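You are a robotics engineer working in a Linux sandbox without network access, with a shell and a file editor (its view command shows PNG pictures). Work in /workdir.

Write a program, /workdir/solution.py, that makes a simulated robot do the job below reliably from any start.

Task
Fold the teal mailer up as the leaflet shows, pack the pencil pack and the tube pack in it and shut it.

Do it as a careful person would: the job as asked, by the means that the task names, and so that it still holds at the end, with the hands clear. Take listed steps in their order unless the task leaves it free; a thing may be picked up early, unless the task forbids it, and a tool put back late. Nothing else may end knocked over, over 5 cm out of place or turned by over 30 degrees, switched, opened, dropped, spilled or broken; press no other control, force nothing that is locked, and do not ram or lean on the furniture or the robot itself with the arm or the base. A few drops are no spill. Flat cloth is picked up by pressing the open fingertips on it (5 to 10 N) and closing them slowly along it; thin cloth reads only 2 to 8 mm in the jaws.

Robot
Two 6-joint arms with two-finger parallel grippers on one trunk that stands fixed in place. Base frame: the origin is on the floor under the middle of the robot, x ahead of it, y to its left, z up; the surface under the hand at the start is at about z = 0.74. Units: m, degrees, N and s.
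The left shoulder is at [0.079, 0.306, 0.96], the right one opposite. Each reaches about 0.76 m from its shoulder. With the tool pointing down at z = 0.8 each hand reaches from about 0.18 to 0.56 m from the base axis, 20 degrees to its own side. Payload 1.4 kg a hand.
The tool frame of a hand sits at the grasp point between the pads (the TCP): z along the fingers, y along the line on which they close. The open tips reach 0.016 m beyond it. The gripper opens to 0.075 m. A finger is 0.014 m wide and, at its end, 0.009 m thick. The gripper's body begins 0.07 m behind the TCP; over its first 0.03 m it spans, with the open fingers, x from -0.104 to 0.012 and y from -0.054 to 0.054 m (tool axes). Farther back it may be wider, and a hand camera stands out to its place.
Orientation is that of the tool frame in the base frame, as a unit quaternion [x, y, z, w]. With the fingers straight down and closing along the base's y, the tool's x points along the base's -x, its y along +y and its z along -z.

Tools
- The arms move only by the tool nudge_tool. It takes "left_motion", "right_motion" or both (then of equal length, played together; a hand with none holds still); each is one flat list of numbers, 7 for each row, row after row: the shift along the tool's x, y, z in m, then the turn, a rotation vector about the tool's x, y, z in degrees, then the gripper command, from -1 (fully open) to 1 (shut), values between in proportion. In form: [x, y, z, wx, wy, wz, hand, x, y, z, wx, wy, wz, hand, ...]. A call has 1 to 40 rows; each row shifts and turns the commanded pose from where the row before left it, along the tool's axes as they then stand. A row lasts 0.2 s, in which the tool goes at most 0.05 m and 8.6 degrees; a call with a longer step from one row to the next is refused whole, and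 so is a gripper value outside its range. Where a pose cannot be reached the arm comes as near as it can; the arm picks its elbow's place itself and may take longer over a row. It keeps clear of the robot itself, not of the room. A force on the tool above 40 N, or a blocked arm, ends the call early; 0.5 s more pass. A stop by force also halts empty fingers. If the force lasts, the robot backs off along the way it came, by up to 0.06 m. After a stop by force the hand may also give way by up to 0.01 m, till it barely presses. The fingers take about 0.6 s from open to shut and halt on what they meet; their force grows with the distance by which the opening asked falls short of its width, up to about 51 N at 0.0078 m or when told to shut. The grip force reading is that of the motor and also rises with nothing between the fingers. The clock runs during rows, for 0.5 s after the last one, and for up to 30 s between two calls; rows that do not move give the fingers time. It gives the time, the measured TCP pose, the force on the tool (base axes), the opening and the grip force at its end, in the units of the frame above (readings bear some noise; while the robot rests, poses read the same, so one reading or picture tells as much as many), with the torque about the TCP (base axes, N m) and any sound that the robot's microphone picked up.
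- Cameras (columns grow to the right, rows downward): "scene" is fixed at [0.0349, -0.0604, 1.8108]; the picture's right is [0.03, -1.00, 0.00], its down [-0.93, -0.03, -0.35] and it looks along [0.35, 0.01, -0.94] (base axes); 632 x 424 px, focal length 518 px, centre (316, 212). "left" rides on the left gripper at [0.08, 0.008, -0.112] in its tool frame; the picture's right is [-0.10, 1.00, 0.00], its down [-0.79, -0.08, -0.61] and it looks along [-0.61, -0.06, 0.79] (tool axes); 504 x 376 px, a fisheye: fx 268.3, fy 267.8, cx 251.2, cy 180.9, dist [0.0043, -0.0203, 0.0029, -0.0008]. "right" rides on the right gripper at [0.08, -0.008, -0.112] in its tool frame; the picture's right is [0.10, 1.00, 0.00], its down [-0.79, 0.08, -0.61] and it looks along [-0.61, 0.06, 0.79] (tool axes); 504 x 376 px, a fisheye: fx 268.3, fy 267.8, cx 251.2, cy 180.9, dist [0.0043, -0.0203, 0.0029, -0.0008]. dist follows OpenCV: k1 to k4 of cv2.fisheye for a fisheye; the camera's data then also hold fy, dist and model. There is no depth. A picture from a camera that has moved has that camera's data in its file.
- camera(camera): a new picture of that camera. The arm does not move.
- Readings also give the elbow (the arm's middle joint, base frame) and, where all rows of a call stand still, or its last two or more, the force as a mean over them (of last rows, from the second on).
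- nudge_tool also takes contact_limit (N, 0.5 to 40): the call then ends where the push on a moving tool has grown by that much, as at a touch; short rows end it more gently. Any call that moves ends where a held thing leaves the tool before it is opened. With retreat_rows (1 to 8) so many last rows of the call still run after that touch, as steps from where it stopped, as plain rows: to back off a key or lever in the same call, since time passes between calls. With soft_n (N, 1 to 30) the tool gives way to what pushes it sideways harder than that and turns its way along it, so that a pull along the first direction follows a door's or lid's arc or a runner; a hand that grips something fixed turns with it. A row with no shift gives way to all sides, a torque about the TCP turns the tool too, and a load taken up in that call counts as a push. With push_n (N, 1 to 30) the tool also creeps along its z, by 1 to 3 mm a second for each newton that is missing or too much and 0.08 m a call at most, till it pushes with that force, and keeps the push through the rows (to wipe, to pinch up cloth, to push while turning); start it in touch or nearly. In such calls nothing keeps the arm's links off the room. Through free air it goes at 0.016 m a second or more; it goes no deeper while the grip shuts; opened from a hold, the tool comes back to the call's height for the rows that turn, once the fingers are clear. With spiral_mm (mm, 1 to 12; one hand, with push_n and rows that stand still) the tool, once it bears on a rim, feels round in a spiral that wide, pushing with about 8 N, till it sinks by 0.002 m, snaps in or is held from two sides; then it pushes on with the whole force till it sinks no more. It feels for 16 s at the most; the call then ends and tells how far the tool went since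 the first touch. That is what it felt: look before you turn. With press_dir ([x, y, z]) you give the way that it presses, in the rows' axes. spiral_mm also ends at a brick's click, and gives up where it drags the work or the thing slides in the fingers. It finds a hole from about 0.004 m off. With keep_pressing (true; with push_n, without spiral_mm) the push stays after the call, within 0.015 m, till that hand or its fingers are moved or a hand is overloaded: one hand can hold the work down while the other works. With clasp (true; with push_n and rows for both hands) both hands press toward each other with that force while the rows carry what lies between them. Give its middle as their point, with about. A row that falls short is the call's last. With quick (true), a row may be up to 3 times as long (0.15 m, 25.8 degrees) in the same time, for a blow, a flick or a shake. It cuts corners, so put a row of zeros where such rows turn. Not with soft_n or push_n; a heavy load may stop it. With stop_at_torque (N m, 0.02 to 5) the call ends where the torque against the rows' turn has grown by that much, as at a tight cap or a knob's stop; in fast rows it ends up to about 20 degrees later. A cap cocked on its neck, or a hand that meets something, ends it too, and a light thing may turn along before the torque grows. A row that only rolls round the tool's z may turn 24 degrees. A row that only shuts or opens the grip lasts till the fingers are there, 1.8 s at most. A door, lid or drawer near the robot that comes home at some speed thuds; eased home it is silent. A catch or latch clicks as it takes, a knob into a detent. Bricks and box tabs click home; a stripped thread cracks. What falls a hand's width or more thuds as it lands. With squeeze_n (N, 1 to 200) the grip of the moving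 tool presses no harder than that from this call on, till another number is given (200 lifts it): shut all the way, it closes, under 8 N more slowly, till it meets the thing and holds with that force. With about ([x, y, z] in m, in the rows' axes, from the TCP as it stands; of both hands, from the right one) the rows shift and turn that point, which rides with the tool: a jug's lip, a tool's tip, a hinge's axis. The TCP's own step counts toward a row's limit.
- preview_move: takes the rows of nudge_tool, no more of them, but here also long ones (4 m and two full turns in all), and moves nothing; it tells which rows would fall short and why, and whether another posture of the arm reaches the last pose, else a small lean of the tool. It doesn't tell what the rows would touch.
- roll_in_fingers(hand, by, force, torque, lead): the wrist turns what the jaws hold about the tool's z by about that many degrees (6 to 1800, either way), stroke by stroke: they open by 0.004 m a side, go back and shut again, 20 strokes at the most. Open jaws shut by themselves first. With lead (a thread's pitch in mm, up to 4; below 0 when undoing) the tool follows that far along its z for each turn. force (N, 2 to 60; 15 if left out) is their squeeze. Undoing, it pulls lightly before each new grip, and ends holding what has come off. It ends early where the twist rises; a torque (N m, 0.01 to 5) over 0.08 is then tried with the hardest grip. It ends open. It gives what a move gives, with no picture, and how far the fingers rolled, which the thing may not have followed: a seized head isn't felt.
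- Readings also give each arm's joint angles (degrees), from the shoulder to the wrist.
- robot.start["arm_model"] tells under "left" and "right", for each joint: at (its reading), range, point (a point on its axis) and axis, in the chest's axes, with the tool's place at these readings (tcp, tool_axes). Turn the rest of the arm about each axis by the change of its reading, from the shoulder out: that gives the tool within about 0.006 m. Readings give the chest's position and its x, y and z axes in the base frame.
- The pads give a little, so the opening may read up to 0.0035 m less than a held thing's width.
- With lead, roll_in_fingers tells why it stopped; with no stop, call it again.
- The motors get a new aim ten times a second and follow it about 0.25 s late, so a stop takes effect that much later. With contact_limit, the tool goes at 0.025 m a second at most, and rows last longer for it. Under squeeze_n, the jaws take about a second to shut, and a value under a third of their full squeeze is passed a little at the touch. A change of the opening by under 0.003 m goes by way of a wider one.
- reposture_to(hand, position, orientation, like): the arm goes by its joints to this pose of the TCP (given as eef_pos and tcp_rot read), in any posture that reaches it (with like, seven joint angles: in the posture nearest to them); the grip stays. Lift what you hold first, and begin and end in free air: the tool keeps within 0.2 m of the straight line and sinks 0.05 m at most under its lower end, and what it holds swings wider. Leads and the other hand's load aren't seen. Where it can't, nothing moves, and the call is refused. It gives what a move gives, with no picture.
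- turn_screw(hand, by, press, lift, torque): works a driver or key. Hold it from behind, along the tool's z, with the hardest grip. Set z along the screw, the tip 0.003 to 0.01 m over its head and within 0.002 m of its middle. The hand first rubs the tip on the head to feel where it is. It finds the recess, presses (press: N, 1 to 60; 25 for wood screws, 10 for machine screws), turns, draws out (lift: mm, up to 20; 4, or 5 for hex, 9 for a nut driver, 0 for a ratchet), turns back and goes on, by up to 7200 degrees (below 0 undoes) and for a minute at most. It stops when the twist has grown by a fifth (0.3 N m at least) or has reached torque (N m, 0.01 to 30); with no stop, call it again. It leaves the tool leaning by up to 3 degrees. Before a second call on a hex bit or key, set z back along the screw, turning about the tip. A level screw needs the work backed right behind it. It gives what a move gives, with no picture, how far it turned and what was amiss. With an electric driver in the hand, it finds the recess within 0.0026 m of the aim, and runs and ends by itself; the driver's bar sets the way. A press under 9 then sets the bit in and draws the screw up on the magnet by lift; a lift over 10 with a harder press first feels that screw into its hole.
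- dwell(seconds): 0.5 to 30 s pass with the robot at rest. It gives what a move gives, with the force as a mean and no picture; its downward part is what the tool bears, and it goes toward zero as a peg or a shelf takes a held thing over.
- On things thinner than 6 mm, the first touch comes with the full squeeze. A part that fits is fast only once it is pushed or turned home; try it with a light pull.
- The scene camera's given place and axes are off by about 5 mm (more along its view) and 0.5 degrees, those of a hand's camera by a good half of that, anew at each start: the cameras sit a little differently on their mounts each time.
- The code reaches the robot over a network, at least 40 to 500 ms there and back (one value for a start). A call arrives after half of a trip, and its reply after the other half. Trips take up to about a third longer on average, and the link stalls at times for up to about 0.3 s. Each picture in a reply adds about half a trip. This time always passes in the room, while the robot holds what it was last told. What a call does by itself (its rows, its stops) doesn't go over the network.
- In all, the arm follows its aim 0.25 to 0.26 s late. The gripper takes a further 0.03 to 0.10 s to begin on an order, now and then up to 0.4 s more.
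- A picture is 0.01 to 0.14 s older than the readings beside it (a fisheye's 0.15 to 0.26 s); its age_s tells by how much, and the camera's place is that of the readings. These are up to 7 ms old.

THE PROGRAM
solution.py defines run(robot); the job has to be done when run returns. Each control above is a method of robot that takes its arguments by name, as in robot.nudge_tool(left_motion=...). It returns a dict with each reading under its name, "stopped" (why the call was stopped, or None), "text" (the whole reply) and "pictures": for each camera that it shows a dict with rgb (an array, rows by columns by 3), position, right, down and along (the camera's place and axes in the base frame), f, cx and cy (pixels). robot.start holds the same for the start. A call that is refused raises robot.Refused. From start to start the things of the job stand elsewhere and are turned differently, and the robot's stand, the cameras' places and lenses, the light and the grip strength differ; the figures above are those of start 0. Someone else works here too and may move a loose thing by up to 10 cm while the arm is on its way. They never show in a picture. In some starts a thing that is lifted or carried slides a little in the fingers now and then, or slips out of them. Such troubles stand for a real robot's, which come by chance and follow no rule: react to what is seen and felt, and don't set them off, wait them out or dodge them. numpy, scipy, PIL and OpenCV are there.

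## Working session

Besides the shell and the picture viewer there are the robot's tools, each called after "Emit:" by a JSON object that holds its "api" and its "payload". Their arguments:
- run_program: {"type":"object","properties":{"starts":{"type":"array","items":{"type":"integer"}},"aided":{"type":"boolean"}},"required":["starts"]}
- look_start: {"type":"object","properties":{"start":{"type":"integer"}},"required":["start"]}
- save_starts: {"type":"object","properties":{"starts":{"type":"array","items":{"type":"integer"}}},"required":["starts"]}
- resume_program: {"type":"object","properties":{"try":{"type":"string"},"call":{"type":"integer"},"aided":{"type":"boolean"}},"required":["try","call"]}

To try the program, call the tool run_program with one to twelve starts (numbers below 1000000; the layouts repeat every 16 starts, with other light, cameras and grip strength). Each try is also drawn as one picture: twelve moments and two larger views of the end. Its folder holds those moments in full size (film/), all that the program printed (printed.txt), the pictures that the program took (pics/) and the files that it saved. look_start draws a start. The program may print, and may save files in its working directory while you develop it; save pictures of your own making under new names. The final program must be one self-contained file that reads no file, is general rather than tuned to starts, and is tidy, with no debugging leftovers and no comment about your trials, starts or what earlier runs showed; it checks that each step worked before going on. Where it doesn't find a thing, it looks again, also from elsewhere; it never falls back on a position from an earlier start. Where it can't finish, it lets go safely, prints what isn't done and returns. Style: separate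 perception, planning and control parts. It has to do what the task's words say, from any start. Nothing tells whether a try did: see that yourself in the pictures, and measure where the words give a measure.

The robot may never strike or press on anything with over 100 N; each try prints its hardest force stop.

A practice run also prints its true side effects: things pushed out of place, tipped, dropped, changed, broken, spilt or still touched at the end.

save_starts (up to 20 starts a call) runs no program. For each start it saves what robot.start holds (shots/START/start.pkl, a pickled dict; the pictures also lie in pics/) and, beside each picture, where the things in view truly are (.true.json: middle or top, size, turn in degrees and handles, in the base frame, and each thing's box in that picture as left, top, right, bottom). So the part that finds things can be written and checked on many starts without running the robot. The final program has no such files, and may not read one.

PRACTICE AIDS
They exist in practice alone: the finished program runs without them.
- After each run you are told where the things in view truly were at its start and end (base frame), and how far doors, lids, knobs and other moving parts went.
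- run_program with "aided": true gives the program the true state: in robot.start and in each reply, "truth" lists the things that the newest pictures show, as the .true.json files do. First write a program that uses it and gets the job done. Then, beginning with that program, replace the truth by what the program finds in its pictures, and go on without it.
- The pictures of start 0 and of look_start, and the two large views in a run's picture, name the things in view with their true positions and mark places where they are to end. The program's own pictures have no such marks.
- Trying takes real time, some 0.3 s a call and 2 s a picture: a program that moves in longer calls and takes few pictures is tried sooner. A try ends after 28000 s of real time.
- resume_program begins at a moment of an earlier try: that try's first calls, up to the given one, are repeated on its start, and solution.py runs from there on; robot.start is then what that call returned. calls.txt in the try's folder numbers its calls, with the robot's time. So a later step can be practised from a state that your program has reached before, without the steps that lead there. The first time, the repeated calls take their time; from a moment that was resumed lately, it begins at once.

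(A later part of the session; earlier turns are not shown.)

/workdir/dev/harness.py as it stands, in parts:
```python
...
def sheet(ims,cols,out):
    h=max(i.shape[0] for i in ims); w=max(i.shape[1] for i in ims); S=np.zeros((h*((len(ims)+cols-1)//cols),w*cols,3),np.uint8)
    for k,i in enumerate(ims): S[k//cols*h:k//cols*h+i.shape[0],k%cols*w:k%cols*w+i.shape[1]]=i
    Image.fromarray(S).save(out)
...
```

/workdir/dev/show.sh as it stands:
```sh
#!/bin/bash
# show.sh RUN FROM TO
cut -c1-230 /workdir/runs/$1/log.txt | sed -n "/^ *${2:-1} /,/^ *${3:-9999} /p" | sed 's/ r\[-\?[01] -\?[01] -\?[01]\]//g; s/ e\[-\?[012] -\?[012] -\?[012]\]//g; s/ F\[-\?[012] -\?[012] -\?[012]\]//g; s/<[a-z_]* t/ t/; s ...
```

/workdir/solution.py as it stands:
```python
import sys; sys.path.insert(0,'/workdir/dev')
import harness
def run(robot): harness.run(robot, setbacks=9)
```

```bash
cd /workdir && bash dev/show.sh 091_start124 1 22 | cut -c1-200; grep -h "HOP\|ROOM" runs/*_start{12,28,44,60,76,108,1004}/log.txt 2>/dev/null | cut -c1-170 | tail -30
```

```text
1 retire:6 t3/2 [364 -69 -70]  |L[301 268 235] w75.1 |R[299 -268 236] w75.0 
   ROOM edge 0.168 foot 0.661 [-0.06 -0.22]
   4 LOOK right find_things:11 good n141 s0.94 a0.98 dM[9 6 -3]   2.4s
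   3 LOOK left find_things:11 good n102 s0.97 a0.98 dM[2 -0 -0]   2.4s
   2 LOOK scene find_things:11 sound n35 s0.62 a0.82 dM[0 -5 0] front 11/0 ['inner-'] 8.1s
   ROOM edge 0.308 foot 0.657 [ 0.22 -0.21]
   4 PACK pencil pack right find:11<find_things q0.07 [624 -110 740 -5] err[167 -409 -73] 3.2s
   4 PACK pencil pack left find:11<find_things q0.46 [455 299 740 69] err[-2 0 1] 3.5s
   4 PACK pencil pack None find:11<find_things q0.35 [442 291 740 65] err[-15 -8 -3] 3.9s
5 retire:6 t31/119 [364 -69 -70]  |R[279 -164 237] e[-0 1 3] w75.0 
6 inspect:5 t34/122 [364 -69 -70]  |L[-315 218 123] w75.1 
   7 PACK pencil pack left spot:6<inspect q0.90 [463 296 742 68] err[6 -3 -0] 1.0s
   7 PACK tube pack right find:11<find_things q0.33 [564 -596 740 90] err[-55 -255 -75] 2.9s
   7 PACK tube pack left find:11<find_things q0.29 [671 100 740 33] err[52 441 48] 2.9s
   7 PACK tube pack None find:11<find_things q0.88 [616 -343 740 164] err[-3 -2 -1] 3.0s
STEP 1 stand the front wall call 7 t34 wall 179 [364 -69 -70]  pen[457 299 748 68 0] tub[619 -341 748 -15 0]
SETBACK plan:24<bring no hand can carry the mailer from where it lies
8 let_go:6 t48/189 [364 -69 -70]  |L[-317 218 211] w75.1 
9 retire:6 t50/191 [364 -69 -70]  |L[-455 103 236] w75.1 
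10 retire:6 t52/193 [364 -69 -70]  |L[-340 64 233] w75.1 |R[164 -123 231] e[-2 0 -3] w75.0 
   11 LOOK left survey:4 good n97 s0.96 a0.99 dM[1 -2 0] front 6/0  2.8s
   12 LOOK right survey:4 good n143 s0.94 a0.97 dM[2 -1 -0]   2.8s
   HOP pinch ('front ear+', 'right', 1, -8, 0) hold ('front ear+', 'right', 1, -8, 0) False 62 to [390 -150 -55] goal [388 100 -5] margin 5 6.2s
13 retire:6 t67/257 [364 -69 -70]  |R[278 -166 236] w75.0 
14 take:8 t70/260 [364 -69 -70]  |L[-312 218 83] w75.1 
   15 PACK pencil pack left spot:6<take q0.93 [463 295 742 69] err[6 -4 1] 1.1s
16 take:19 t74/269 [364 -69 -70]  |L[-311 218 15] w69.9 
17 take:21 t76/271 [364 -69 -70]  |L[-312 214 4] e[-1 -3 2] F[-1 -1 7] w69.8 
18 take:24 t80/274 [364 -69 -70]  pen[458 298 749 69 0] tub[619 -341 748 -15 0] |L[-310 219 10] w38.4 g27 
19 lift:4 t81/275 [364 -69 -70]  pen[457 298 772 69 0] tub[619 -341 748 -15 0] |L[-310 218 34] w38.4 g27 
20 set_aside:5 t84/279 [364 -69 -70]  pen[420 464 773 -1 1] tub[619 -341 748 -15 0] |L[-479 241 37] w38.4 g28 
21 put:4 t86/281 [364 -69 -70]  pen[417 463 754 -1 1] tub[619 -341 748 -15 0] |L[-479 239 17] w38.4 g27 
22 put:5 t87/283 [364 -69 -70]  pen[416 463 749 -1 1] tub[619 -341 748 -15 0] |L[-480 238 10] e[-2 -3 5] F[0 -1 8] w38.4 g28 
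   ROOM edge 0.244 foot 0.649 [ 0.23 -0.23]
   ROOM edge 0.248 foot 0.649 [ 0.22 -0.24]
   ROOM edge 0.244 foot 0.649 [ 0.23 -0.23]
   ROOM edge 0.248 foot 0.649 [ 0.22 -0.24]
   HOP pinch ('front ear+', 'right', 1, -8, 0) hold ('front ear+', 'right', 1, -8, 0) False 62 to [390 75 -55] goal [360 100 -5] margin 28 15.3s
   HOP pinch ('front', 'left', 1, 30, 0) hold ('front', 'left', 1, -30, 0) False 88 to [360 100 -5] goal [360 100 -5] margin 21 0.4s
   HOP pinch None hold ('front', 'left', 1, -30, -20) True 88 to [375 0 -90] goal [375 0 -90] margin 33 0.1s
   ROOM edge 0.244 foot 0.649 [ 0.23 -0.23]
   ROOM edge 0.248 foot 0.649 [ 0.22 -0.24]
   HOP pinch ('front', 'right', 1, -30, 20) hold ('front', 'right', -1, -60, 0) True 88 to [360 -100 -175] goal [360 -100 -175] margin 6 18.7s
   HOP pinch None hold ('front', 'right', -1, -30, -20) True 88 to [375 0 -90] goal [375 0 -90] margin 39 0.1s
   ROOM edge 0.248 foot 0.645 [ 0.2  -0.25]
   ROOM edge 0.248 foot 0.649 [ 0.2  -0.25]
   HOP pinch ('front', 'right', 1, -60, 20) hold ('front', 'right', -1, -60, 0) True 88 to [360 -100 -175] goal [360 -100 -175] margin 7 30.0s
   HOP pinch None hold ('front', 'right', -1, -30, -20) True 88 to [375 0 -90] goal [375 0 -90] margin 36 0.1s
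   ROOM edge 0.244 foot 0.641 [ 0.2  -0.24]
   ROOM edge 0.252 foot 0.649 [ 0.2  -0.24]
   HOP pinch ('front', 'right', 1, -60, 20) hold ('front', 'right', -1, -60, 0) True 88 to [360 -100 -175] goal [360 -100 -175] margin 7 0.6s
   HOP pinch None hold ('front', 'right', -1, -30, -20) True 88 to [375 0 -90] goal [375 0 -90] margin 40 0.1s
   ROOM edge 0.244 foot 0.641 [ 0.21 -0.24]
   ROOM edge 0.252 foot 0.649 [ 0.21 -0.24]
   HOP pinch ('front', 'right', 1, -60, 20) hold ('front', 'right', -1, -60, 0) True 88 to [360 -100 -175] goal [360 -100 -175] margin 7 0.4s
   ROOM edge 0.260 foot 0.661 [ 0.22 -0.24]
   ROOM edge 0.252 foot 0.653 [ 0.21 -0.24]
   HOP pinch ('front', 'right', 1, -30, 20) hold ('front', 'right', -1, -60, 0) True 88 to [360 -100 -175] goal [360 -100 -175] margin 8 0.5s
   HOP pinch None hold ('front', 'right', -1, -30, -20) True 88 to [375 0 -90] goal [375 0 -90] margin 38 0.1s
```

```bash
cd /workdir && cat src/b1_finding.py
```

```text
from b_perception import *


class Chart:
    """A picture redrawn as a plan of the things at one height."""

    def __init__(self, sighting, height, step, middle=(0.47, 0.0), half=(0.39, 0.7)):
        self.picture, self.camera = sighting.picture, sighting.camera(sighting.belief.x)
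        self.height, self.step, self.origin = height, step, np.subtract(middle, half)
        xs, ys = (np.arange(0, 2 * h, step) + o for h, o in zip(half, self.origin))
        self.points = np.stack([*np.meshgrid(xs, ys, indexing="ij"), np.full((len(xs), len(ys)), height)], -1)
        self.pixels = self.picture.project(self.camera, self.points).astype(np.float32)
        self.free = self.draw(sighting.free) > 0.99
        self.table = sighting.room.open_table(self.points, self.camera[:3, 3])

    @property
    def seen(self):
        return self.free & self.table

    def draw(self, channel):
        return cv2.remap(channel.astype(np.float32), self.pixels, None, cv2.INTER_LINEAR)

    def cells(self, points):
        """The columns and rows that these points cover."""
        eye = self.camera[:3, 3]
        cast_down = eye + (points - eye) * (eye[2] - self.height) / np.maximum(eye[2] - points[..., 2:], 0.02)
        return ((cast_down[..., :2] - self.origin) / self.step)[..., ::-1]

    def mailer(self, M, angles):
        return [self.cells(apply(T, panel.outline)) for T, panel in zip(panel_poses(M, angles), PANELS)]


def locate_mailer(sighting):
    """Where a mailer with the believed creases best covers the teal of a picture, and the share that it covers.

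    Once its walls stand it looks much the same from behind, so it is then not taken to have turned round."""
    chart, angles = Chart(sighting, TABLE, 5 * MM), sighting.belief.x[Belief.ANGLES]
    votes = (np.where(chart.draw(sighting.picture.teal) > TEAL, 1, -1) * chart.seen).astype(np.float32)
    size = 2 * int(0.3 / chart.step) + 1
    near = cv2.boxFilter(np.maximum(votes, 0), -1, (size // 3, size // 3), borderType=cv2.BORDER_CONSTANT)
    spot, yaws = chart.points[np.unravel_index(near.argmax(), near.shape)], range(-180, 180, 6)
    if sighting.belief.angle("back") > 45:
        yaws = round(yaw_of(sighting.belief.place())) + np.arange(-72, 73, 6)
    for _ in range(2):
        results = []
        for yaw in yaws:
            shape = fill((size, size), [cells - chart.cells(spot) + size // 2
                                        for cells in chart.mailer(table_pose(*spot[:2], yaw), angles)])
            score = cv2.filter2D(votes, -1, shape.astype(np.float32), borderType=cv2.BORDER_CONSTANT)
            results.append((score.max(), yaw, score.argmax(), shape.sum()))
        best = max(results)
        spot = chart.points.reshape(-1, 3)[best[2]]
        yaws = {result[1] + d for result in sorted(results)[-8:] for d in (-2, 0, 2)}
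    return table_pose(*spot[:2], best[1]), best[0] / (best[3] + 1)


def track(belief, view, room, random):
    """The best fit to a view: near the belief, else farther from it, else wherever the teal is."""
    fit = Sighting(belief, view, room).fit(random)
    if fit.amiss or not fit.good:
        loose = copy.deepcopy(belief)
        for name in fit.amiss[:4]:
            loose.expect_angle(name, belief.angle(name), 20)
        if fit.agreement < 0.93 or fit.share < 0.6:
            loose.disturb(0.02, 8)
        fit = max(fit, Sighting(loose, view, room).fit(random), key=lambda f: f.merit + 6 * (f is fit))
        if fit.agreement < 0.85 or not fit.sound:
            loose = copy.deepcopy(belief)
            loose.expect_place(locate_mailer(fit.sighting)[0], 0.015, 6)
            fit = max(fit, Sighting(loose, view, room).fit(random), key=lambda f: f.merit + 15 * (f is fit))
    return fit


def find_leaflet(sighting):
    """Points on the leaflet's lowest drawings: the teal that is not the mailer's."""
    chart, belief = Chart(sighting, TABLE + 0.015, 4 * MM, (0.65, 0), (0.3, 0.7)), sighting.belief
    mailer = fill(chart.seen.shape, chart.mailer(belief.place(), belief.x[Belief.ANGLES]))
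    rest = (chart.draw(sighting.picture.teal) > 0.22) & chart.seen & (cv2.dilate(mailer, np.ones((9, 9))) == 0)
    rest = cv2.morphologyEx(rest.astype(np.uint8), cv2.MORPH_OPEN, np.ones((4, 4)))
    _, labels = cv2.connectedComponents(cv2.dilate(rest, np.ones((25, 25))))
    if rest.sum() < 100:
        return np.zeros((0, 2))
    drawings = chart.points[(labels == 1 + np.bincount(labels[rest > 0])[1:].argmax()) & (rest > 0), :2]
    return drawings[drawings[:, 0] < drawings[:, 0].min() + 0.08]


def find_table_edge(sighting):
    """How far ahead the table begins: the farthest long straight border before the robot."""
    chart = Chart(sighting, TABLE, 4 * MM, (0.23, 0), (0.15, 0.6))
    colour = np.log(chart.draw(sighting.picture.rgb) + 12)
    usable = chart.seen & (cv2.dilate(chart.draw(sighting.picture.teal), np.ones((3, 3))) < 0.2)
    change = abs(colour[4:] - colour[:-4]).max(2)
    for row in reversed(range(len(change))):
        both = usable[row] & usable[row + 4]
        if both.sum() > 30 and np.median(change[row, both]) > 0.12:
            return float(chart.points[row, 0, 0])
    return float(chart.points[0, 0, 0])


class Pack:
    """A thing to be packed: its size, how its top looks, how clear a doubtful and a sure find are, and its berth."""

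    def __init__(self, name, size, likeness, contrast, faint, clear, berth):
        self.name, self.size, self.likeness, self.contrast = name, np.array(size) * MM, likeness, contrast
        self.faint, self.clear, self.berth = faint, clear, np.array(berth) * MM

    def points(self, P):
        return apply(P, np.array([[u, v, 1] for u in np.linspace(-0.5, 0.5, 7) for v in (-0.5, 0, 0.5)]) * self.size)


def warmth(rgb):
    return (rgb[..., 0] - rgb[..., 2]) / (rgb.mean(-1) + 60)


def whiteness(rgb):
    return np.log(rgb.min(-1) + 60)


PACKS = [Pack("pencil pack", (100, 40, 17), warmth, contrast=0.3, faint=0.16, clear=0.6, berth=(3, 4, 3)),
         Pack("tube pack", (72, 38, 17), whiteness, contrast=0.08, faint=0.45, clear=0.8, berth=(8, 4, 20))]


def pack_peaks(chart, pack, yaws):
    """For each yaw, the place on the chart where the four sides of a pack are clearest, and how clear they are.

    A side that is seen against the leaflet may count for a pack, but not against it."""
    look = pack.likeness(chart.draw(chart.picture.rgb)).astype(np.float32)
    ground = chart.seen & ((chart.draw(chart.picture.teal) < TEAL) | (chart.height > TABLE + pack.size[2] + CARD / 2))
    if ground.any():
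        stride = round(0.014 / chart.step)
        level = median_filter(np.where(ground, look, np.median(look[ground]))[::stride, ::stride], 11)
        look = np.maximum(look, cv2.resize(level, look.shape[::-1]) - pack.contrast / 4)
    layers = np.dstack([look, chart.free, chart.table])
    span = np.arange(-int(0.062 / chart.step), int(0.062 / chart.step) + 1) * chart.step
    size = int(np.hypot(*look.shape))
    for yaw in yaws:
        spin = np.array([[cosd(yaw), sind(yaw)], [-sind(yaw), cosd(yaw)]])
        to_chart = np.column_stack([spin, np.array(look.shape[::-1]) / 2 - spin @ [size // 2, size // 2]])
        turned = cv2.warpAffine(layers, to_chart, (size, size), flags=cv2.INTER_LINEAR | cv2.WARP_INVERSE_MAP)
        sides = []
        for axis, sense in ((0, 1), (0, -1), (1, 1), (1, -1)):
            out = sense * span - pack.size[axis] / 2
            across = -out * np.exp(-0.5 * (out / (1.4 * min(chart.step, 2.5 * MM))) ** 2)
            across, along = across / across.clip(0).sum(), abs(span) < pack.size[1 - axis] / 2 - 2 * MM

            def summed(layer, along, across):
                return cv2.sepFilter2D(turned[..., layer], -1, *(along / along.sum(), across)[::1 - 2 * axis])

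            free, table = (summed(layer, along, abs(across)) > 0.95 * abs(across).sum() for layer in (1, 2))
            for half in (span <= 0, span >= 0):
                side = np.tanh(summed(0, along & half, across) / pack.contrast)
                sides.append(side * (free & (table | (side > 0))))
        values = (np.mean(sides, 0) * 0.7 + np.min(sides, 0) * 0.3) * (turned[..., 2] > 0.5)
        cell = to_chart @ [*np.unravel_index(values.argmax(), values.shape)[::-1], 1]
        yield float(values.max()), yaw, chart.origin + cell[::-1] * chart.step


def find_pack(sighting, pack, base=TABLE, near=None, radius=0.16):
    """The pose of a pack lying at the height base, from the four sides of its top, and how clear they are."""
    top, room = base + pack.size[2], sighting.room
    region = ((0.45, 0), (0.3, 0.61)) if near is None else (near[:2], (radius, radius))
    chart = Chart(sighting, top, 3.5 * MM, *region)
    chart.free &= chart.points[..., 0] > room.edge - 0.015
    for spot in room.empty.get(pack, []) * (near is None):
        chart.free &= np.linalg.norm(chart.points[..., :2] - spot[:2], axis=2) > 0.03
    _, yaw, middle = max(pack_peaks(chart, pack, range(0, 180, 9)), key=lambda peak: peak[0])
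    close_up = Chart(sighting, top, 1.5 * MM, middle, (0.07, 0.07))
    peaks = list(pack_peaks(close_up, pack, np.arange(yaw - 9, yaw + 10, 1.5)))
    quality = max(peak[0] for peak in peaks)
    weights = [max(peak[0] - 0.95 * quality, 0) + 1e-12 for peak in peaks]
    yaw, middle = (np.average([peak[k] for peak in peaks], 0, weights) for k in (1, 2))
    return pose([*middle, base], turn(UP, yaw)), quality


class Room:
    """What is around the mailer: the table's near edge, the leaflet's footprint, and the packs outside and in it."""

    PRINT_SLOPE = 3

    def __init__(self):
        self.edge, self.foot, self.leaflet = 0.0, 0.9, np.zeros((0, 2))
        self.packs, self.packed, self.hints, self.empty = {}, {}, {}, {}

    def chart(self, sightings):
        self.edge = max(find_table_edge(sighting) for sighting in sightings)
        drawings = np.vstack([find_leaflet(sighting) for sighting in sightings])
        if len(drawings):
            self.foot = drawings[:, 0].min() - 0.025
            yaw = min(range(-13, 8), key=lambda yaw: ((drawings.mean(0) - drawings) @ [cosd(yaw), sind(yaw)]).max())
            spin = turn(UP, yaw + self.PRINT_SLOPE)[:2, :2]
            (near, right), (_, left) = (drawings @ spin).min(0), (drawings @ spin).max(0)
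            corners = itertools.product((near - 0.025, near + 0.175), (left + 0.04, right - 0.04))
            self.leaflet = np.array(list(corners)) @ spin.T

    def open_table(self, points, eye):
        """Which points are over the table, and neither under the leaflet nor behind it as seen from the eye."""
        xy, eye = points[..., :2], (min(eye[0], self.foot - 0.05), eye[1])
        table = (xy[..., 0] < 0.95) & (abs(xy[..., 1]) < 0.9)
        if len(self.leaflet):
            faces = ConvexHull(np.vstack([self.leaflet, self.leaflet + 9 * (self.leaflet - eye)])).equations
            table &= (xy @ faces[:, :2].T + faces[:, 2]).max(-1) > 0
        return table

    def leaflet_points(self):
        """Points on the leaflet, which leans back over its footprint."""
        if not len(self.leaflet):
            return np.zeros((0, 3))
        left, right, behind = np.column_stack([self.leaflet[:3], [TABLE, TABLE, TABLE + 0.25]])
        return np.vstack([np.linspace(left, right, 24) + t * (behind - left) for t in np.linspace(0, 0.96, 13)])

    def solids(self, M):
        """The corners of each pack, loose or in the mailer at M."""
        corners = np.array(list(itertools.product((-0.5, 0.5), (-0.5, 0.5), (0, 1))))
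        placed = [*self.packs.items(), *((pack, M @ P) for pack, P in self.packed.items())]
        return [apply(P, corners * pack.size) for pack, P in placed]

    def points(self, but=None):
        packs = [pack.points(P) for pack, P in self.packs.items() if pack is not but]
        return np.vstack([self.leaflet_points()] + packs)
```

```bash
cd /workdir && python - <<'E'
import sys; sys.path.insert(0,'dev')
import harness,pickle,numpy as np
from PIL import Image
ims=[np.array(Image.open('runs/091_start124/views/%03d.jpg'%n)) for n in (2,3,4)]+[np.array(Image.open('runs/091_start121/views/%03d.jpg'%n)) for n in (325,331,357)]
harness.sheet(ims,3,'tmp/s1.png')
E
```

```text
(no output)
```

View /workdir/tmp/s1.png

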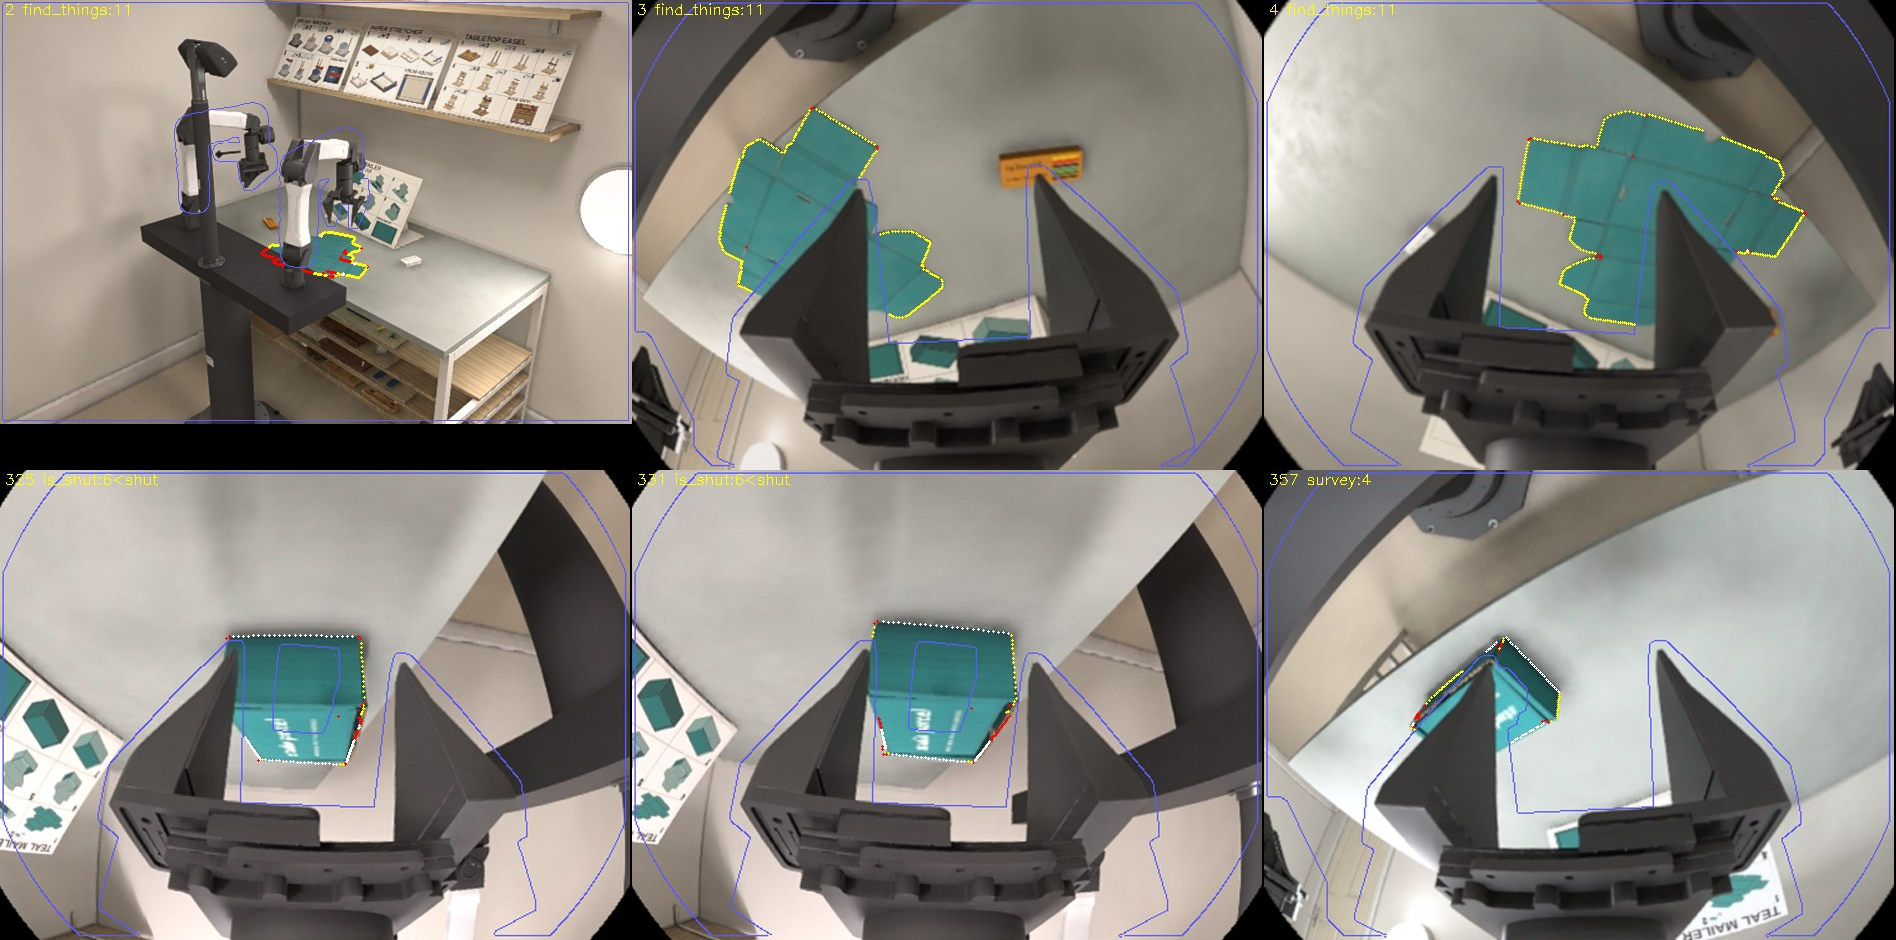

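```bash
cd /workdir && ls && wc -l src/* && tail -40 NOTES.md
```

```text
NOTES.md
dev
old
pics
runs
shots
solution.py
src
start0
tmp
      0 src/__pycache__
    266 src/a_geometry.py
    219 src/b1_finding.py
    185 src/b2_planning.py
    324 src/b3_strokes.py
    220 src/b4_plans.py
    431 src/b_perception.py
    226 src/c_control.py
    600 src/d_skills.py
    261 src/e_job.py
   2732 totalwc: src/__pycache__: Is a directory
```

```bash
cd /workdir && cat src/b1_finding.py
```

```text
from b_perception import *


class Chart:
    """A picture redrawn as a plan of the things at one height."""

    def __init__(self, sighting, height, step, middle=(0.47, 0.0), half=(0.39, 0.7)):
        self.picture, self.camera = sighting.picture, sighting.camera(sighting.belief.x)
        self.height, self.step, self.origin = height, step, np.subtract(middle, half)
        xs, ys = (np.arange(0, 2 * h, step) + o for h, o in zip(half, self.origin))
        self.points = np.stack([*np.meshgrid(xs, ys, indexing="ij"), np.full((len(xs), len(ys)), height)], -1)
        self.pixels = self.picture.project(self.camera, self.points).astype(np.float32)
        self.free = self.draw(sighting.free) > 0.99
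        self.table = sighting.room.open_table(self.points, self.camera[:3, 3])

    @property
    def seen(self):
        return self.free & self.table

    def draw(self, channel):
        return cv2.remap(channel.astype(np.float32), self.pixels, None, cv2.INTER_LINEAR)

    def cells(self, points):
        """The columns and rows that these points cover."""
        eye = self.camera[:3, 3]
        cast_down = eye + (points - eye) * (eye[2] - self.height) / np.maximum(eye[2] - points[..., 2:], 0.02)
        return ((cast_down[..., :2] - self.origin) / self.step)[..., ::-1]

    def mailer(self, M, angles):
        return [self.cells(apply(T, panel.outline)) for T, panel in zip(panel_poses(M, angles), PANELS)]


def locate_mailer(sighting):
    """Where a mailer with the believed creases best covers the teal of a picture, and the share that it covers.

    Once its walls stand it looks much the same from behind, so it is then not taken to have turned round."""
    chart, angles = Chart(sighting, TABLE, 5 * MM), sighting.belief.x[Belief.ANGLES]
    votes = (np.where(chart.draw(sighting.picture.teal) > TEAL, 1, -1) * chart.seen).astype(np.float32)
    size = 2 * int(0.3 / chart.step) + 1
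    near = cv2.boxFilter(np.maximum(votes, 0), -1, (size // 3, size // 3), borderType=cv2.BORDER_CONSTANT)
    spot, yaws = chart.points[np.unravel_index(near.argmax(), near.shape)], range(-180, 180, 6)
    if sighting.belief.angle("back") > 45:
        yaws = round(yaw_of(sighting.belief.place())) + np.arange(-72, 73, 6)
    for _ in range(2):
        results = []
        for yaw in yaws:
            shape = fill((size, size), [cells - chart.cells(spot) + size // 2
                                        for cells in chart.mailer(table_pose(*spot[:2], yaw), angles)])
            score = cv2.filter2D(votes, -1, shape.astype(np.float32), borderType=cv2.BORDER_CONSTANT)
            results.append((score.max(), yaw, score.argmax(), shape.sum()))
        best = max(results)
        spot = chart.points.reshape(-1, 3)[best[2]]
        yaws = {result[1] + d for result in sorted(results)[-8:] for d in (-2, 0, 2)}
    return table_pose(*spot[:2], best[1]), best[0] / (best[3] + 1)


def track(belief, view, room, random):
    """The best fit to a view: near the belief, else farther from it, else wherever the teal is."""
    fit = Sighting(belief, view, room).fit(random)
    if fit.amiss or not fit.good:
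        loose = copy.deepcopy(belief)
        for name in fit.amiss[:4]:
            loose.expect_angle(name, belief.angle(name), 20)
        if fit.agreement < 0.93 or fit.share < 0.6:
            loose.disturb(0.02, 8)
        fit = max(fit, Sighting(loose, view, room).fit(random), key=lambda f: f.merit + 6 * (f is fit))
        if fit.agreement < 0.85 or not fit.sound:
            loose = copy.deepcopy(belief)
            loose.expect_place(locate_mailer(fit.sighting)[0], 0.015, 6)
            fit = max(fit, Sighting(loose, view, room).fit(random), key=lambda f: f.merit + 15 * (f is fit))
    return fit


def find_leaflet(sighting):
    """Points on the leaflet's lowest drawings: the teal that is not the mailer's."""
    chart, belief = Chart(sighting, TABLE + 0.015, 4 * MM, (0.65, 0), (0.3, 0.7)), sighting.belief
    mailer = fill(chart.seen.shape, chart.mailer(belief.place(), belief.x[Belief.ANGLES]))
    rest = (chart.draw(sighting.picture.teal) > 0.22) & chart.seen & (cv2.dilate(mailer, np.ones((9, 9))) == 0)
    rest = cv2.morphologyEx(rest.astype(np.uint8), cv2.MORPH_OPEN, np.ones((4, 4)))
    _, labels = cv2.connectedComponents(cv2.dilate(rest, np.ones((25, 25))))
    if rest.sum() < 100:
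        return np.zeros((0, 2))
    drawings = chart.points[(labels == 1 + np.bincount(labels[rest > 0])[1:].argmax()) & (rest > 0), :2]
    return drawings[drawings[:, 0] < drawings[:, 0].min() + 0.08]


def find_table_edge(sighting):
    """How far ahead the table begins: the farthest long straight border before the robot."""
    chart = Chart(sighting, TABLE, 4 * MM, (0.23, 0), (0.15, 0.6))
    colour = np.log(chart.draw(sighting.picture.rgb) + 12)
    usable = chart.seen & (cv2.dilate(chart.draw(sighting.picture.teal), np.ones((3, 3))) < 0.2)
    change = abs(colour[4:] - colour[:-4]).max(2)
    for row in reversed(range(len(change))):
        both = usable[row] & usable[row + 4]
        if both.sum() > 30 and np.median(change[row, both]) > 0.12:
            return float(chart.points[row, 0, 0])
    return float(chart.points[0, 0, 0])


class Pack:
    """A thing to be packed: its size, how its top looks, how clear a doubtful and a sure find are, and its berth."""

    def __init__(self, name, size, likeness, contrast, faint, clear, berth):
        self.name, self.size, self.likeness, self.contrast = name, np.array(size) * MM, likeness, contrast
        self.faint, self.clear, self.berth = faint, clear, np.array(berth) * MM

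    def points(self, P):
        return apply(P, np.array([[u, v, 1] for u in np.linspace(-0.5, 0.5, 7) for v in (-0.5, 0, 0.5)]) * self.size)


def warmth(rgb):
    return (rgb[..., 0] - rgb[..., 2]) / (rgb.mean(-1) + 60)


def whiteness(rgb):
    return np.log(rgb.min(-1) + 60)


PACKS = [Pack("pencil pack", (100, 40, 17), warmth, contrast=0.3, faint=0.16, clear=0.6, berth=(3, 4, 3)),
         Pack("tube pack", (72, 38, 17), whiteness, contrast=0.08, faint=0.45, clear=0.8, berth=(8, 4, 20))]


def pack_peaks(chart, pack, yaws):
    """For each yaw, the place on the chart where the four sides of a pack are clearest, and how clear they are.

    A side that is seen against the leaflet may count for a pack, but not against it."""
    look = pack.likeness(chart.draw(chart.picture.rgb)).astype(np.float32)
    ground = chart.seen & ((chart.draw(chart.picture.teal) < TEAL) | (chart.height > TABLE + pack.size[2] + CARD / 2))
    if ground.any():
        stride = round(0.014 / chart.step)
        level = median_filter(np.where(ground, look, np.median(look[ground]))[::stride, ::stride], 11)
        look = np.maximum(look, cv2.resize(level, look.shape[::-1]) - pack.contrast / 4)
    layers = np.dstack([look, chart.free, chart.table])
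    span = np.arange(-int(0.062 / chart.step), int(0.062 / chart.step) + 1) * chart.step
    size = int(np.hypot(*look.shape))
    for yaw in yaws:
        spin = np.array([[cosd(yaw), sind(yaw)], [-sind(yaw), cosd(yaw)]])
        to_chart = np.column_stack([spin, np.array(look.shape[::-1]) / 2 - spin @ [size // 2, size // 2]])
        turned = cv2.warpAffine(layers, to_chart, (size, size), flags=cv2.INTER_LINEAR | cv2.WARP_INVERSE_MAP)
        sides = []
        for axis, sense in ((0, 1), (0, -1), (1, 1), (1, -1)):
            out = sense * span - pack.size[axis] / 2
            across = -out * np.exp(-0.5 * (out / (1.4 * min(chart.step, 2.5 * MM))) ** 2)
            across, along = across / across.clip(0).sum(), abs(span) < pack.size[1 - axis] / 2 - 2 * MM

            def summed(layer, along, across):
                return cv2.sepFilter2D(turned[..., layer], -1, *(along / along.sum(), across)[::1 - 2 * axis])

            free, table = (summed(layer, along, abs(across)) > 0.95 * abs(across).sum() for layer in (1, 2))
            for half in (span <= 0, span >= 0):
                side = np.tanh(summed(0, along & half, across) / pack.contrast)
                sides.append(side * (free & (table | (side > 0))))
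        values = (np.mean(sides, 0) * 0.7 + np.min(sides, 0) * 0.3) * (turned[..., 2] > 0.5)
        cell = to_chart @ [*np.unravel_index(values.argmax(), values.shape)[::-1], 1]
        yield float(values.max()), yaw, chart.origin + cell[::-1] * chart.step


def find_pack(sighting, pack, base=TABLE, near=None, radius=0.16):
    """The pose of a pack lying at the height base, from the four sides of its top, and how clear they are."""
    top, room = base + pack.size[2], sighting.room
    region = ((0.45, 0), (0.3, 0.61)) if near is None else (near[:2], (radius, radius))
    chart = Chart(sighting, top, 3.5 * MM, *region)
    chart.free &= chart.points[..., 0] > room.edge - 0.015
    for spot in room.empty.get(pack, []) * (near is None):
        chart.free &= np.linalg.norm(chart.points[..., :2] - spot[:2], axis=2) > 0.03
    _, yaw, middle = max(pack_peaks(chart, pack, range(0, 180, 9)), key=lambda peak: peak[0])
    close_up = Chart(sighting, top, 1.5 * MM, middle, (0.07, 0.07))
    peaks = list(pack_peaks(close_up, pack, np.arange(yaw - 9, yaw + 10, 1.5)))
    quality = max(peak[0] for peak in peaks)
    weights = [max(peak[0] - 0.95 * quality, 0) + 1e-12 for peak in peaks]
    yaw, middle = (np.average([peak[k] for peak in peaks], 0, weights) for k in (1, 2))
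    return pose([*middle, base], turn(UP, yaw)), quality


class Room:
    """What is around the mailer: the table's near edge, the leaflet's footprint, and the packs outside and in it."""

    PRINT_SLOPE = 3

    def __init__(self):
        self.edge, self.foot, self.leaflet = 0.0, 0.9, np.zeros((0, 2))
        self.packs, self.packed, self.hints, self.empty = {}, {}, {}, {}

    def chart(self, sightings):
        self.edge = max(find_table_edge(sighting) for sighting in sightings)
        drawings = np.vstack([find_leaflet(sighting) for sighting in sightings])
        if len(drawings):
            self.foot = drawings[:, 0].min() - 0.025
            yaw = min(range(-13, 8), key=lambda yaw: ((drawings.mean(0) - drawings) @ [cosd(yaw), sind(yaw)]).max())
            spin = turn(UP, yaw + self.PRINT_SLOPE)[:2, :2]
            (near, right), (_, left) = (drawings @ spin).min(0), (drawings @ spin).max(0)
            corners = itertools.product((near - 0.025, near + 0.175), (left + 0.04, right - 0.04))
            self.leaflet = np.array(list(corners)) @ spin.T

    def open_table(self, points, eye):
        """Which points are over the table, and neither under the leaflet nor behind it as seen from the eye."""
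        xy, eye = points[..., :2], (min(eye[0], self.foot - 0.05), eye[1])
        table = (xy[..., 0] < 0.95) & (abs(xy[..., 1]) < 0.9)
        if len(self.leaflet):
            faces = ConvexHull(np.vstack([self.leaflet, self.leaflet + 9 * (self.leaflet - eye)])).equations
            table &= (xy @ faces[:, :2].T + faces[:, 2]).max(-1) > 0
        return table

    def leaflet_points(self):
        """Points on the leaflet, which leans back over its footprint."""
        if not len(self.leaflet):
            return np.zeros((0, 3))
        left, right, behind = np.column_stack([self.leaflet[:3], [TABLE, TABLE, TABLE + 0.25]])
        return np.vstack([np.linspace(left, right, 24) + t * (behind - left) for t in np.linspace(0, 0.96, 13)])

    def solids(self, M):
        """The corners of each pack, loose or in the mailer at M."""
        corners = np.array(list(itertools.product((-0.5, 0.5), (-0.5, 0.5), (0, 1))))
        placed = [*self.packs.items(), *((pack, M @ P) for pack, P in self.packed.items())]
        return [apply(P, corners * pack.size) for pack, P in placed]

    def points(self, but=None):
        packs = [pack.points(P) for pack, P in self.packs.items() if pack is not but]
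        return np.vstack([self.leaflet_points()] + packs)
```

```bash
cd /workdir && cat src/e_job.py
```

```text
from d_skills import *
# ======================================================================================
# The job
# ======================================================================================


class Job:
    """The steps in their order. Each one looks at how things stand, so it can be begun again after a setback."""

    ATTEMPTS = 8

    def __init__(self, robot):
        self.rig = rig = Rig(robot)
        self.flaps, self.sides, self.packs, self.lid = Flaps(rig), Sides(rig), Packs(rig), Lid(rig)
        self.stations, self.done = None, 0

    def steps(self):
        return [("find the things", self.find_things),
                ("stand the front wall", self.front_wall),
                ("stand the back wall", self.back_wall),
                ("fold the first side wall", lambda: self.side_wall(-self.stations.side)),
                ("fold the second side wall", lambda: self.side_wall(self.stations.side)),
                *((f"put the {pack.name} in", lambda pack=pack: self.put_in(pack)) for pack in PACKS),
                ("shut the lid", self.shut)]

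    def run(self):
        steps_ = self.steps()
        while self.done < len(steps_) and self.attempt(*steps_[self.done]):
            self.done += 1
        self.withdraw()
        if self.done < len(steps_):
            print("Not done: " + "; ".join(name for name, _ in steps_[self.done:]))

    def attempt(self, name, step):
        for attempt in range(self.ATTEMPTS):
            try:
                if attempt:
                    self.withdraw()
                    self.rig.belief.disturb(0.02, 8)
                    self.survey()
                step()
                return True
            except Exception as setback:
                print(f"Setback while trying to {name}: {setback}")
        return False

    def withdraw(self):
        """Let go of everything and bring both hands to their perches, as far as they can get there."""
        rig = self.rig
        for hand, arm in rig.arms.items():
            arm.way = Way(arm.pose, arm.way.opening)
            opening = min(arm.width + (0.05 if 6 * MM < arm.width < 30 * MM else 0.024), OPEN)
            for _ in range(2 * (arm.pose[2, 3] < TABLE + 0.21)):
                with contextlib.suppress(Setback):
                    rig.let_go(hand, opening, 0.07, 0.02)
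                    break
        for hand in HANDS * 2:
            with contextlib.suppress(Setback):
                rig.retire(hand)

    def survey(self):
        """Look at the mailer with the hands out of the way."""
        for spot in PERCHES:
            self.rig.retire(spot=spot)
            if any([self.rig.look(hand) for hand in HANDS]):
                return
        raise Setback("the mailer is not to be seen")

    def find_things(self):
        rig, belief = self.rig, self.rig.belief
        for spot in PERCHES:
            rig.retire(spot=spot)
            views = [rig.view(camera) for camera in ("scene", *HANDS)]
            found = sorted(((*locate_mailer(rig.sighting(view)), view) for view in views),
                           key=lambda option: -option[1])
            if found[0][1] > 0.35:
                break
        belief.expect_place(found[0][0], 0.02, 5)
        rig.room.chart([rig.sighting(found[0][2])])
        views = [view for _, _, view in found if rig.learn(view)]
        need(views, "the mailer is not to be seen")
        rig.room.leaflet = np.zeros((0, 2))
        rig.room.chart([rig.sighting(view) for view in views])
        for pack in PACKS:
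            self.find(pack, views)

    def find(self, pack, views=()):
        """Where a pack lies: it is looked for where it was last, then from one perch after another."""
        rig, room = self.rig, self.rig.room
        if pack not in room.packs and pack in room.hints:
            self.packs.inspect(pack, room.hints.pop(pack))
        for spot in PERCHES:
            if pack in room.packs:
                break
            if not views:
                rig.retire(spot=spot)
                views = [rig.view(camera) for camera in ("scene", *HANDS)]
            P, quality = max((find_pack(rig.sighting(view), pack) for view in views), key=lambda option: option[1])
            if quality > pack.clear:
                room.packs[pack] = P
            elif quality > pack.faint:
                self.packs.inspect(pack, P)
            views = ()
        if pack not in room.packs:
            room.empty.pop(pack, None)
            raise Setback(f"the {pack.name} is not to be seen")
        return room.packs[pack]

    def park(self, pack, area):
        rig = self.rig

        def plan(P):
            places = parking_places(pack, P, area, rig.room)
            points = np.vstack([rig.belief.points(), rig.room.points(pack)])
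            return plan_transfer(pack, P, places, points, 0.07) or plan_transfer(pack, P, places, points, 0.07, True)

        self.packs.set_aside(pack, self.find(pack), plan)

    def clear_the_way(self, hop):
        """Set aside the packs that the mailer would run into."""
        area = working_area(self.rig.M, hop.path, self.stations, self.rig.room)
        for pack in PACKS:
            if distance_to(area, pack, self.find(pack)) < 0.02:
                self.park(pack, area)

    def lies_at(self, station, shift, degrees):
        distance, angle = apart(self.rig.M, getattr(self.stations, station))
        return distance < shift and angle < degrees

    def bring(self, station, shift=0.035, degrees=9):
        """Carry the mailer to a station, with its front wall up far enough to be taken from above."""
        rig = self.rig
        for _ in range(6):
            if self.stations and rig.belief.angle("front") >= Handle.STANDING and self.lies_at(station, shift, degrees):
                return
            choices = [self.stations] if self.stations else [Stations(rig.room, side) for side in (1, -1)]
            goals = [getattr(stations, station) for stations in choices]
            hop, goal = Porter(rig.belief, rig.room).plan(rig.M, goals)
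            self.stations = next(stations for stations, option in zip(choices, goals) if option is goal)
            if station == "front":
                self.clear_the_way(hop)
            rig.retire(OTHER[(hop.pinch or hop.handle).hand])
            self.flaps.hop(hop)
        raise Setback("the mailer does not get to its working place")

    def front_wall(self):
        if self.rig.belief.angle("front") < 64:
            self.bring("front")
            self.rig.retire(HAND_AT[-self.stations.side])
            self.flaps.crease_front(self.stations)
            need(self.rig.look(HAND_AT[-self.stations.side]) or self.rig.look("scene"), "the mailer is not to be seen")
        need(self.rig.belief.angle("front") >= 64, "the front wall does not stay up")

    def back_wall(self):
        if self.rig.belief.angle("back") < 74:
            self.bring("back")
            self.flaps.crease_back(self.stations.side)
            self.survey()
        need(self.rig.belief.angle("back") >= 74, "the back wall does not stay up")

    def side_wall(self, side):
        """Turn the ears in, roll the side flap over them, and press and stroke it till it clicks home."""
        rig, sides, last = self.rig, self.sides, self.sides.home(-side)
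        if rig.belief.angle("outer" + TAG[side]) < 75:
            self.roll_side(side, last)
        for attempt in range(4):
            need(sides.stands(side), "the side wall has sprung open")
            if sides.home(side):
                break
            if attempt % 2:
                sides.hold_wall(side)
                sides.seat(rig.M, side)
            else:
                sides.press_ridge(side)
        need(sides.home(side), "the side wall does not click home")
        if rig.arms[HAND_AT[-side]].holding:
            rig.let_go(HAND_AT[-side])

    def roll_side(self, side, last):
        rig, sides = self.rig, self.sides
        self.bring("sides", 0.06, 15)
        rig.retire(HAND_AT[side])
        if last:
            sides.hold_wall(-side)
        else:
            sides.hold_front(-side, 58, 9, 25, outward=3.5 if side in sides.clicks else 2)
        sides.pin(-side, self.stations.sides, 10)
        outer, top, inner = (rig.belief.angle(name + TAG[side]) for name in ("outer", "top", "inner"))
        if outer > 25 and top + inner > 85:
            return sides.roll_again(side, last)
        if outer < 25:
            sides.turn_ears(side)
        if not last:
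            sides.stand_back_wall(side)
        sides.roll_wall(side, last)

    def put_in(self, pack):
        """Bring a pack to its berth, and again if it lies in the way of the lid's flaps."""
        rig, room = self.rig, self.rig.room
        for attempt in range(5):
            if pack not in room.packed and in_mailer(inverse(rig.M) @ self.find(pack)):
                room.packed[pack] = inverse(rig.M) @ room.packs.pop(pack)
            inside = pack in room.packed
            if inside and (berthed(pack, room.packed[pack]) or attempt > 1):
                return
            P, opening = (rig.M @ room.packed[pack], pack.size[1] + 0.016) if inside else (room.packs[pack], 0.07)

            def plan(P):
                points = np.vstack([rig.belief.points(), room.leaflet_points()])
                return plan_transfer(pack, P, [rig.M @ pose(pack.berth)], points, opening)

            if plan(P):
                room.packed.pop(pack, None)
                self.packs.stow(pack, P, plan, opening)
            elif inside:
                return
            elif not self.lies_at("sides", 0.05, 12):
                self.bring("sides")
            else:
                self.park(pack, rig.belief.points()[:, :2])
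        need(pack in room.packed, f"the {pack.name} cannot be brought into the mailer")

    def turn_wings(self):
        """Turn in the wings that are not yet; the left hand is left holding the lid upright."""
        rig, lid = self.rig, self.lid
        if least_comfort("left", [front_hold(rig.M, -1, 38, w, 20) for w in (22, 85)]) < 3:
            self.bring("lid")
        rig.retire("right")
        if rig.belief.angle(LEFT_WING.name) < 70 or rig.belief.angle("lid") < 0:
            self.sides.hold_front(-1, 38, 22, 20)
            self.sides.pin(-1, self.stations.lid, 8)
            lid.stand()
            rig.let_go("left")
            lid.turn_wing(LEFT_WING)
            rig.let_go("right", 0.024, 0.11)
        else:
            lid.turn_wing(LEFT_WING)
            self.sides.pin(-1, self.stations.lid, 2.5)
        if rig.belief.angle(RIGHT_WING.name) < 80:
            lid.turn_wing(RIGHT_WING)
            lid.leave_wing(RIGHT_WING)

    def shut(self):
        rig, lid = self.rig, self.lid
        if rig.belief.angle("lid") < 65:
            self.turn_wings()
            lid.lower()
        for _ in range(5):
            if not lid.is_shut():
                need(rig.belief.angle("lid") >= 65, "the lid has sprung open")
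                rig.go("right", lid_top(rig.M, -32, 115))
                lid.press_down(rig.M)
            elif lid.squared:
                return
            else:
                lid.square()
        raise Setback("the lid does not stay shut")


def run(robot):
    Job(robot).run()
```

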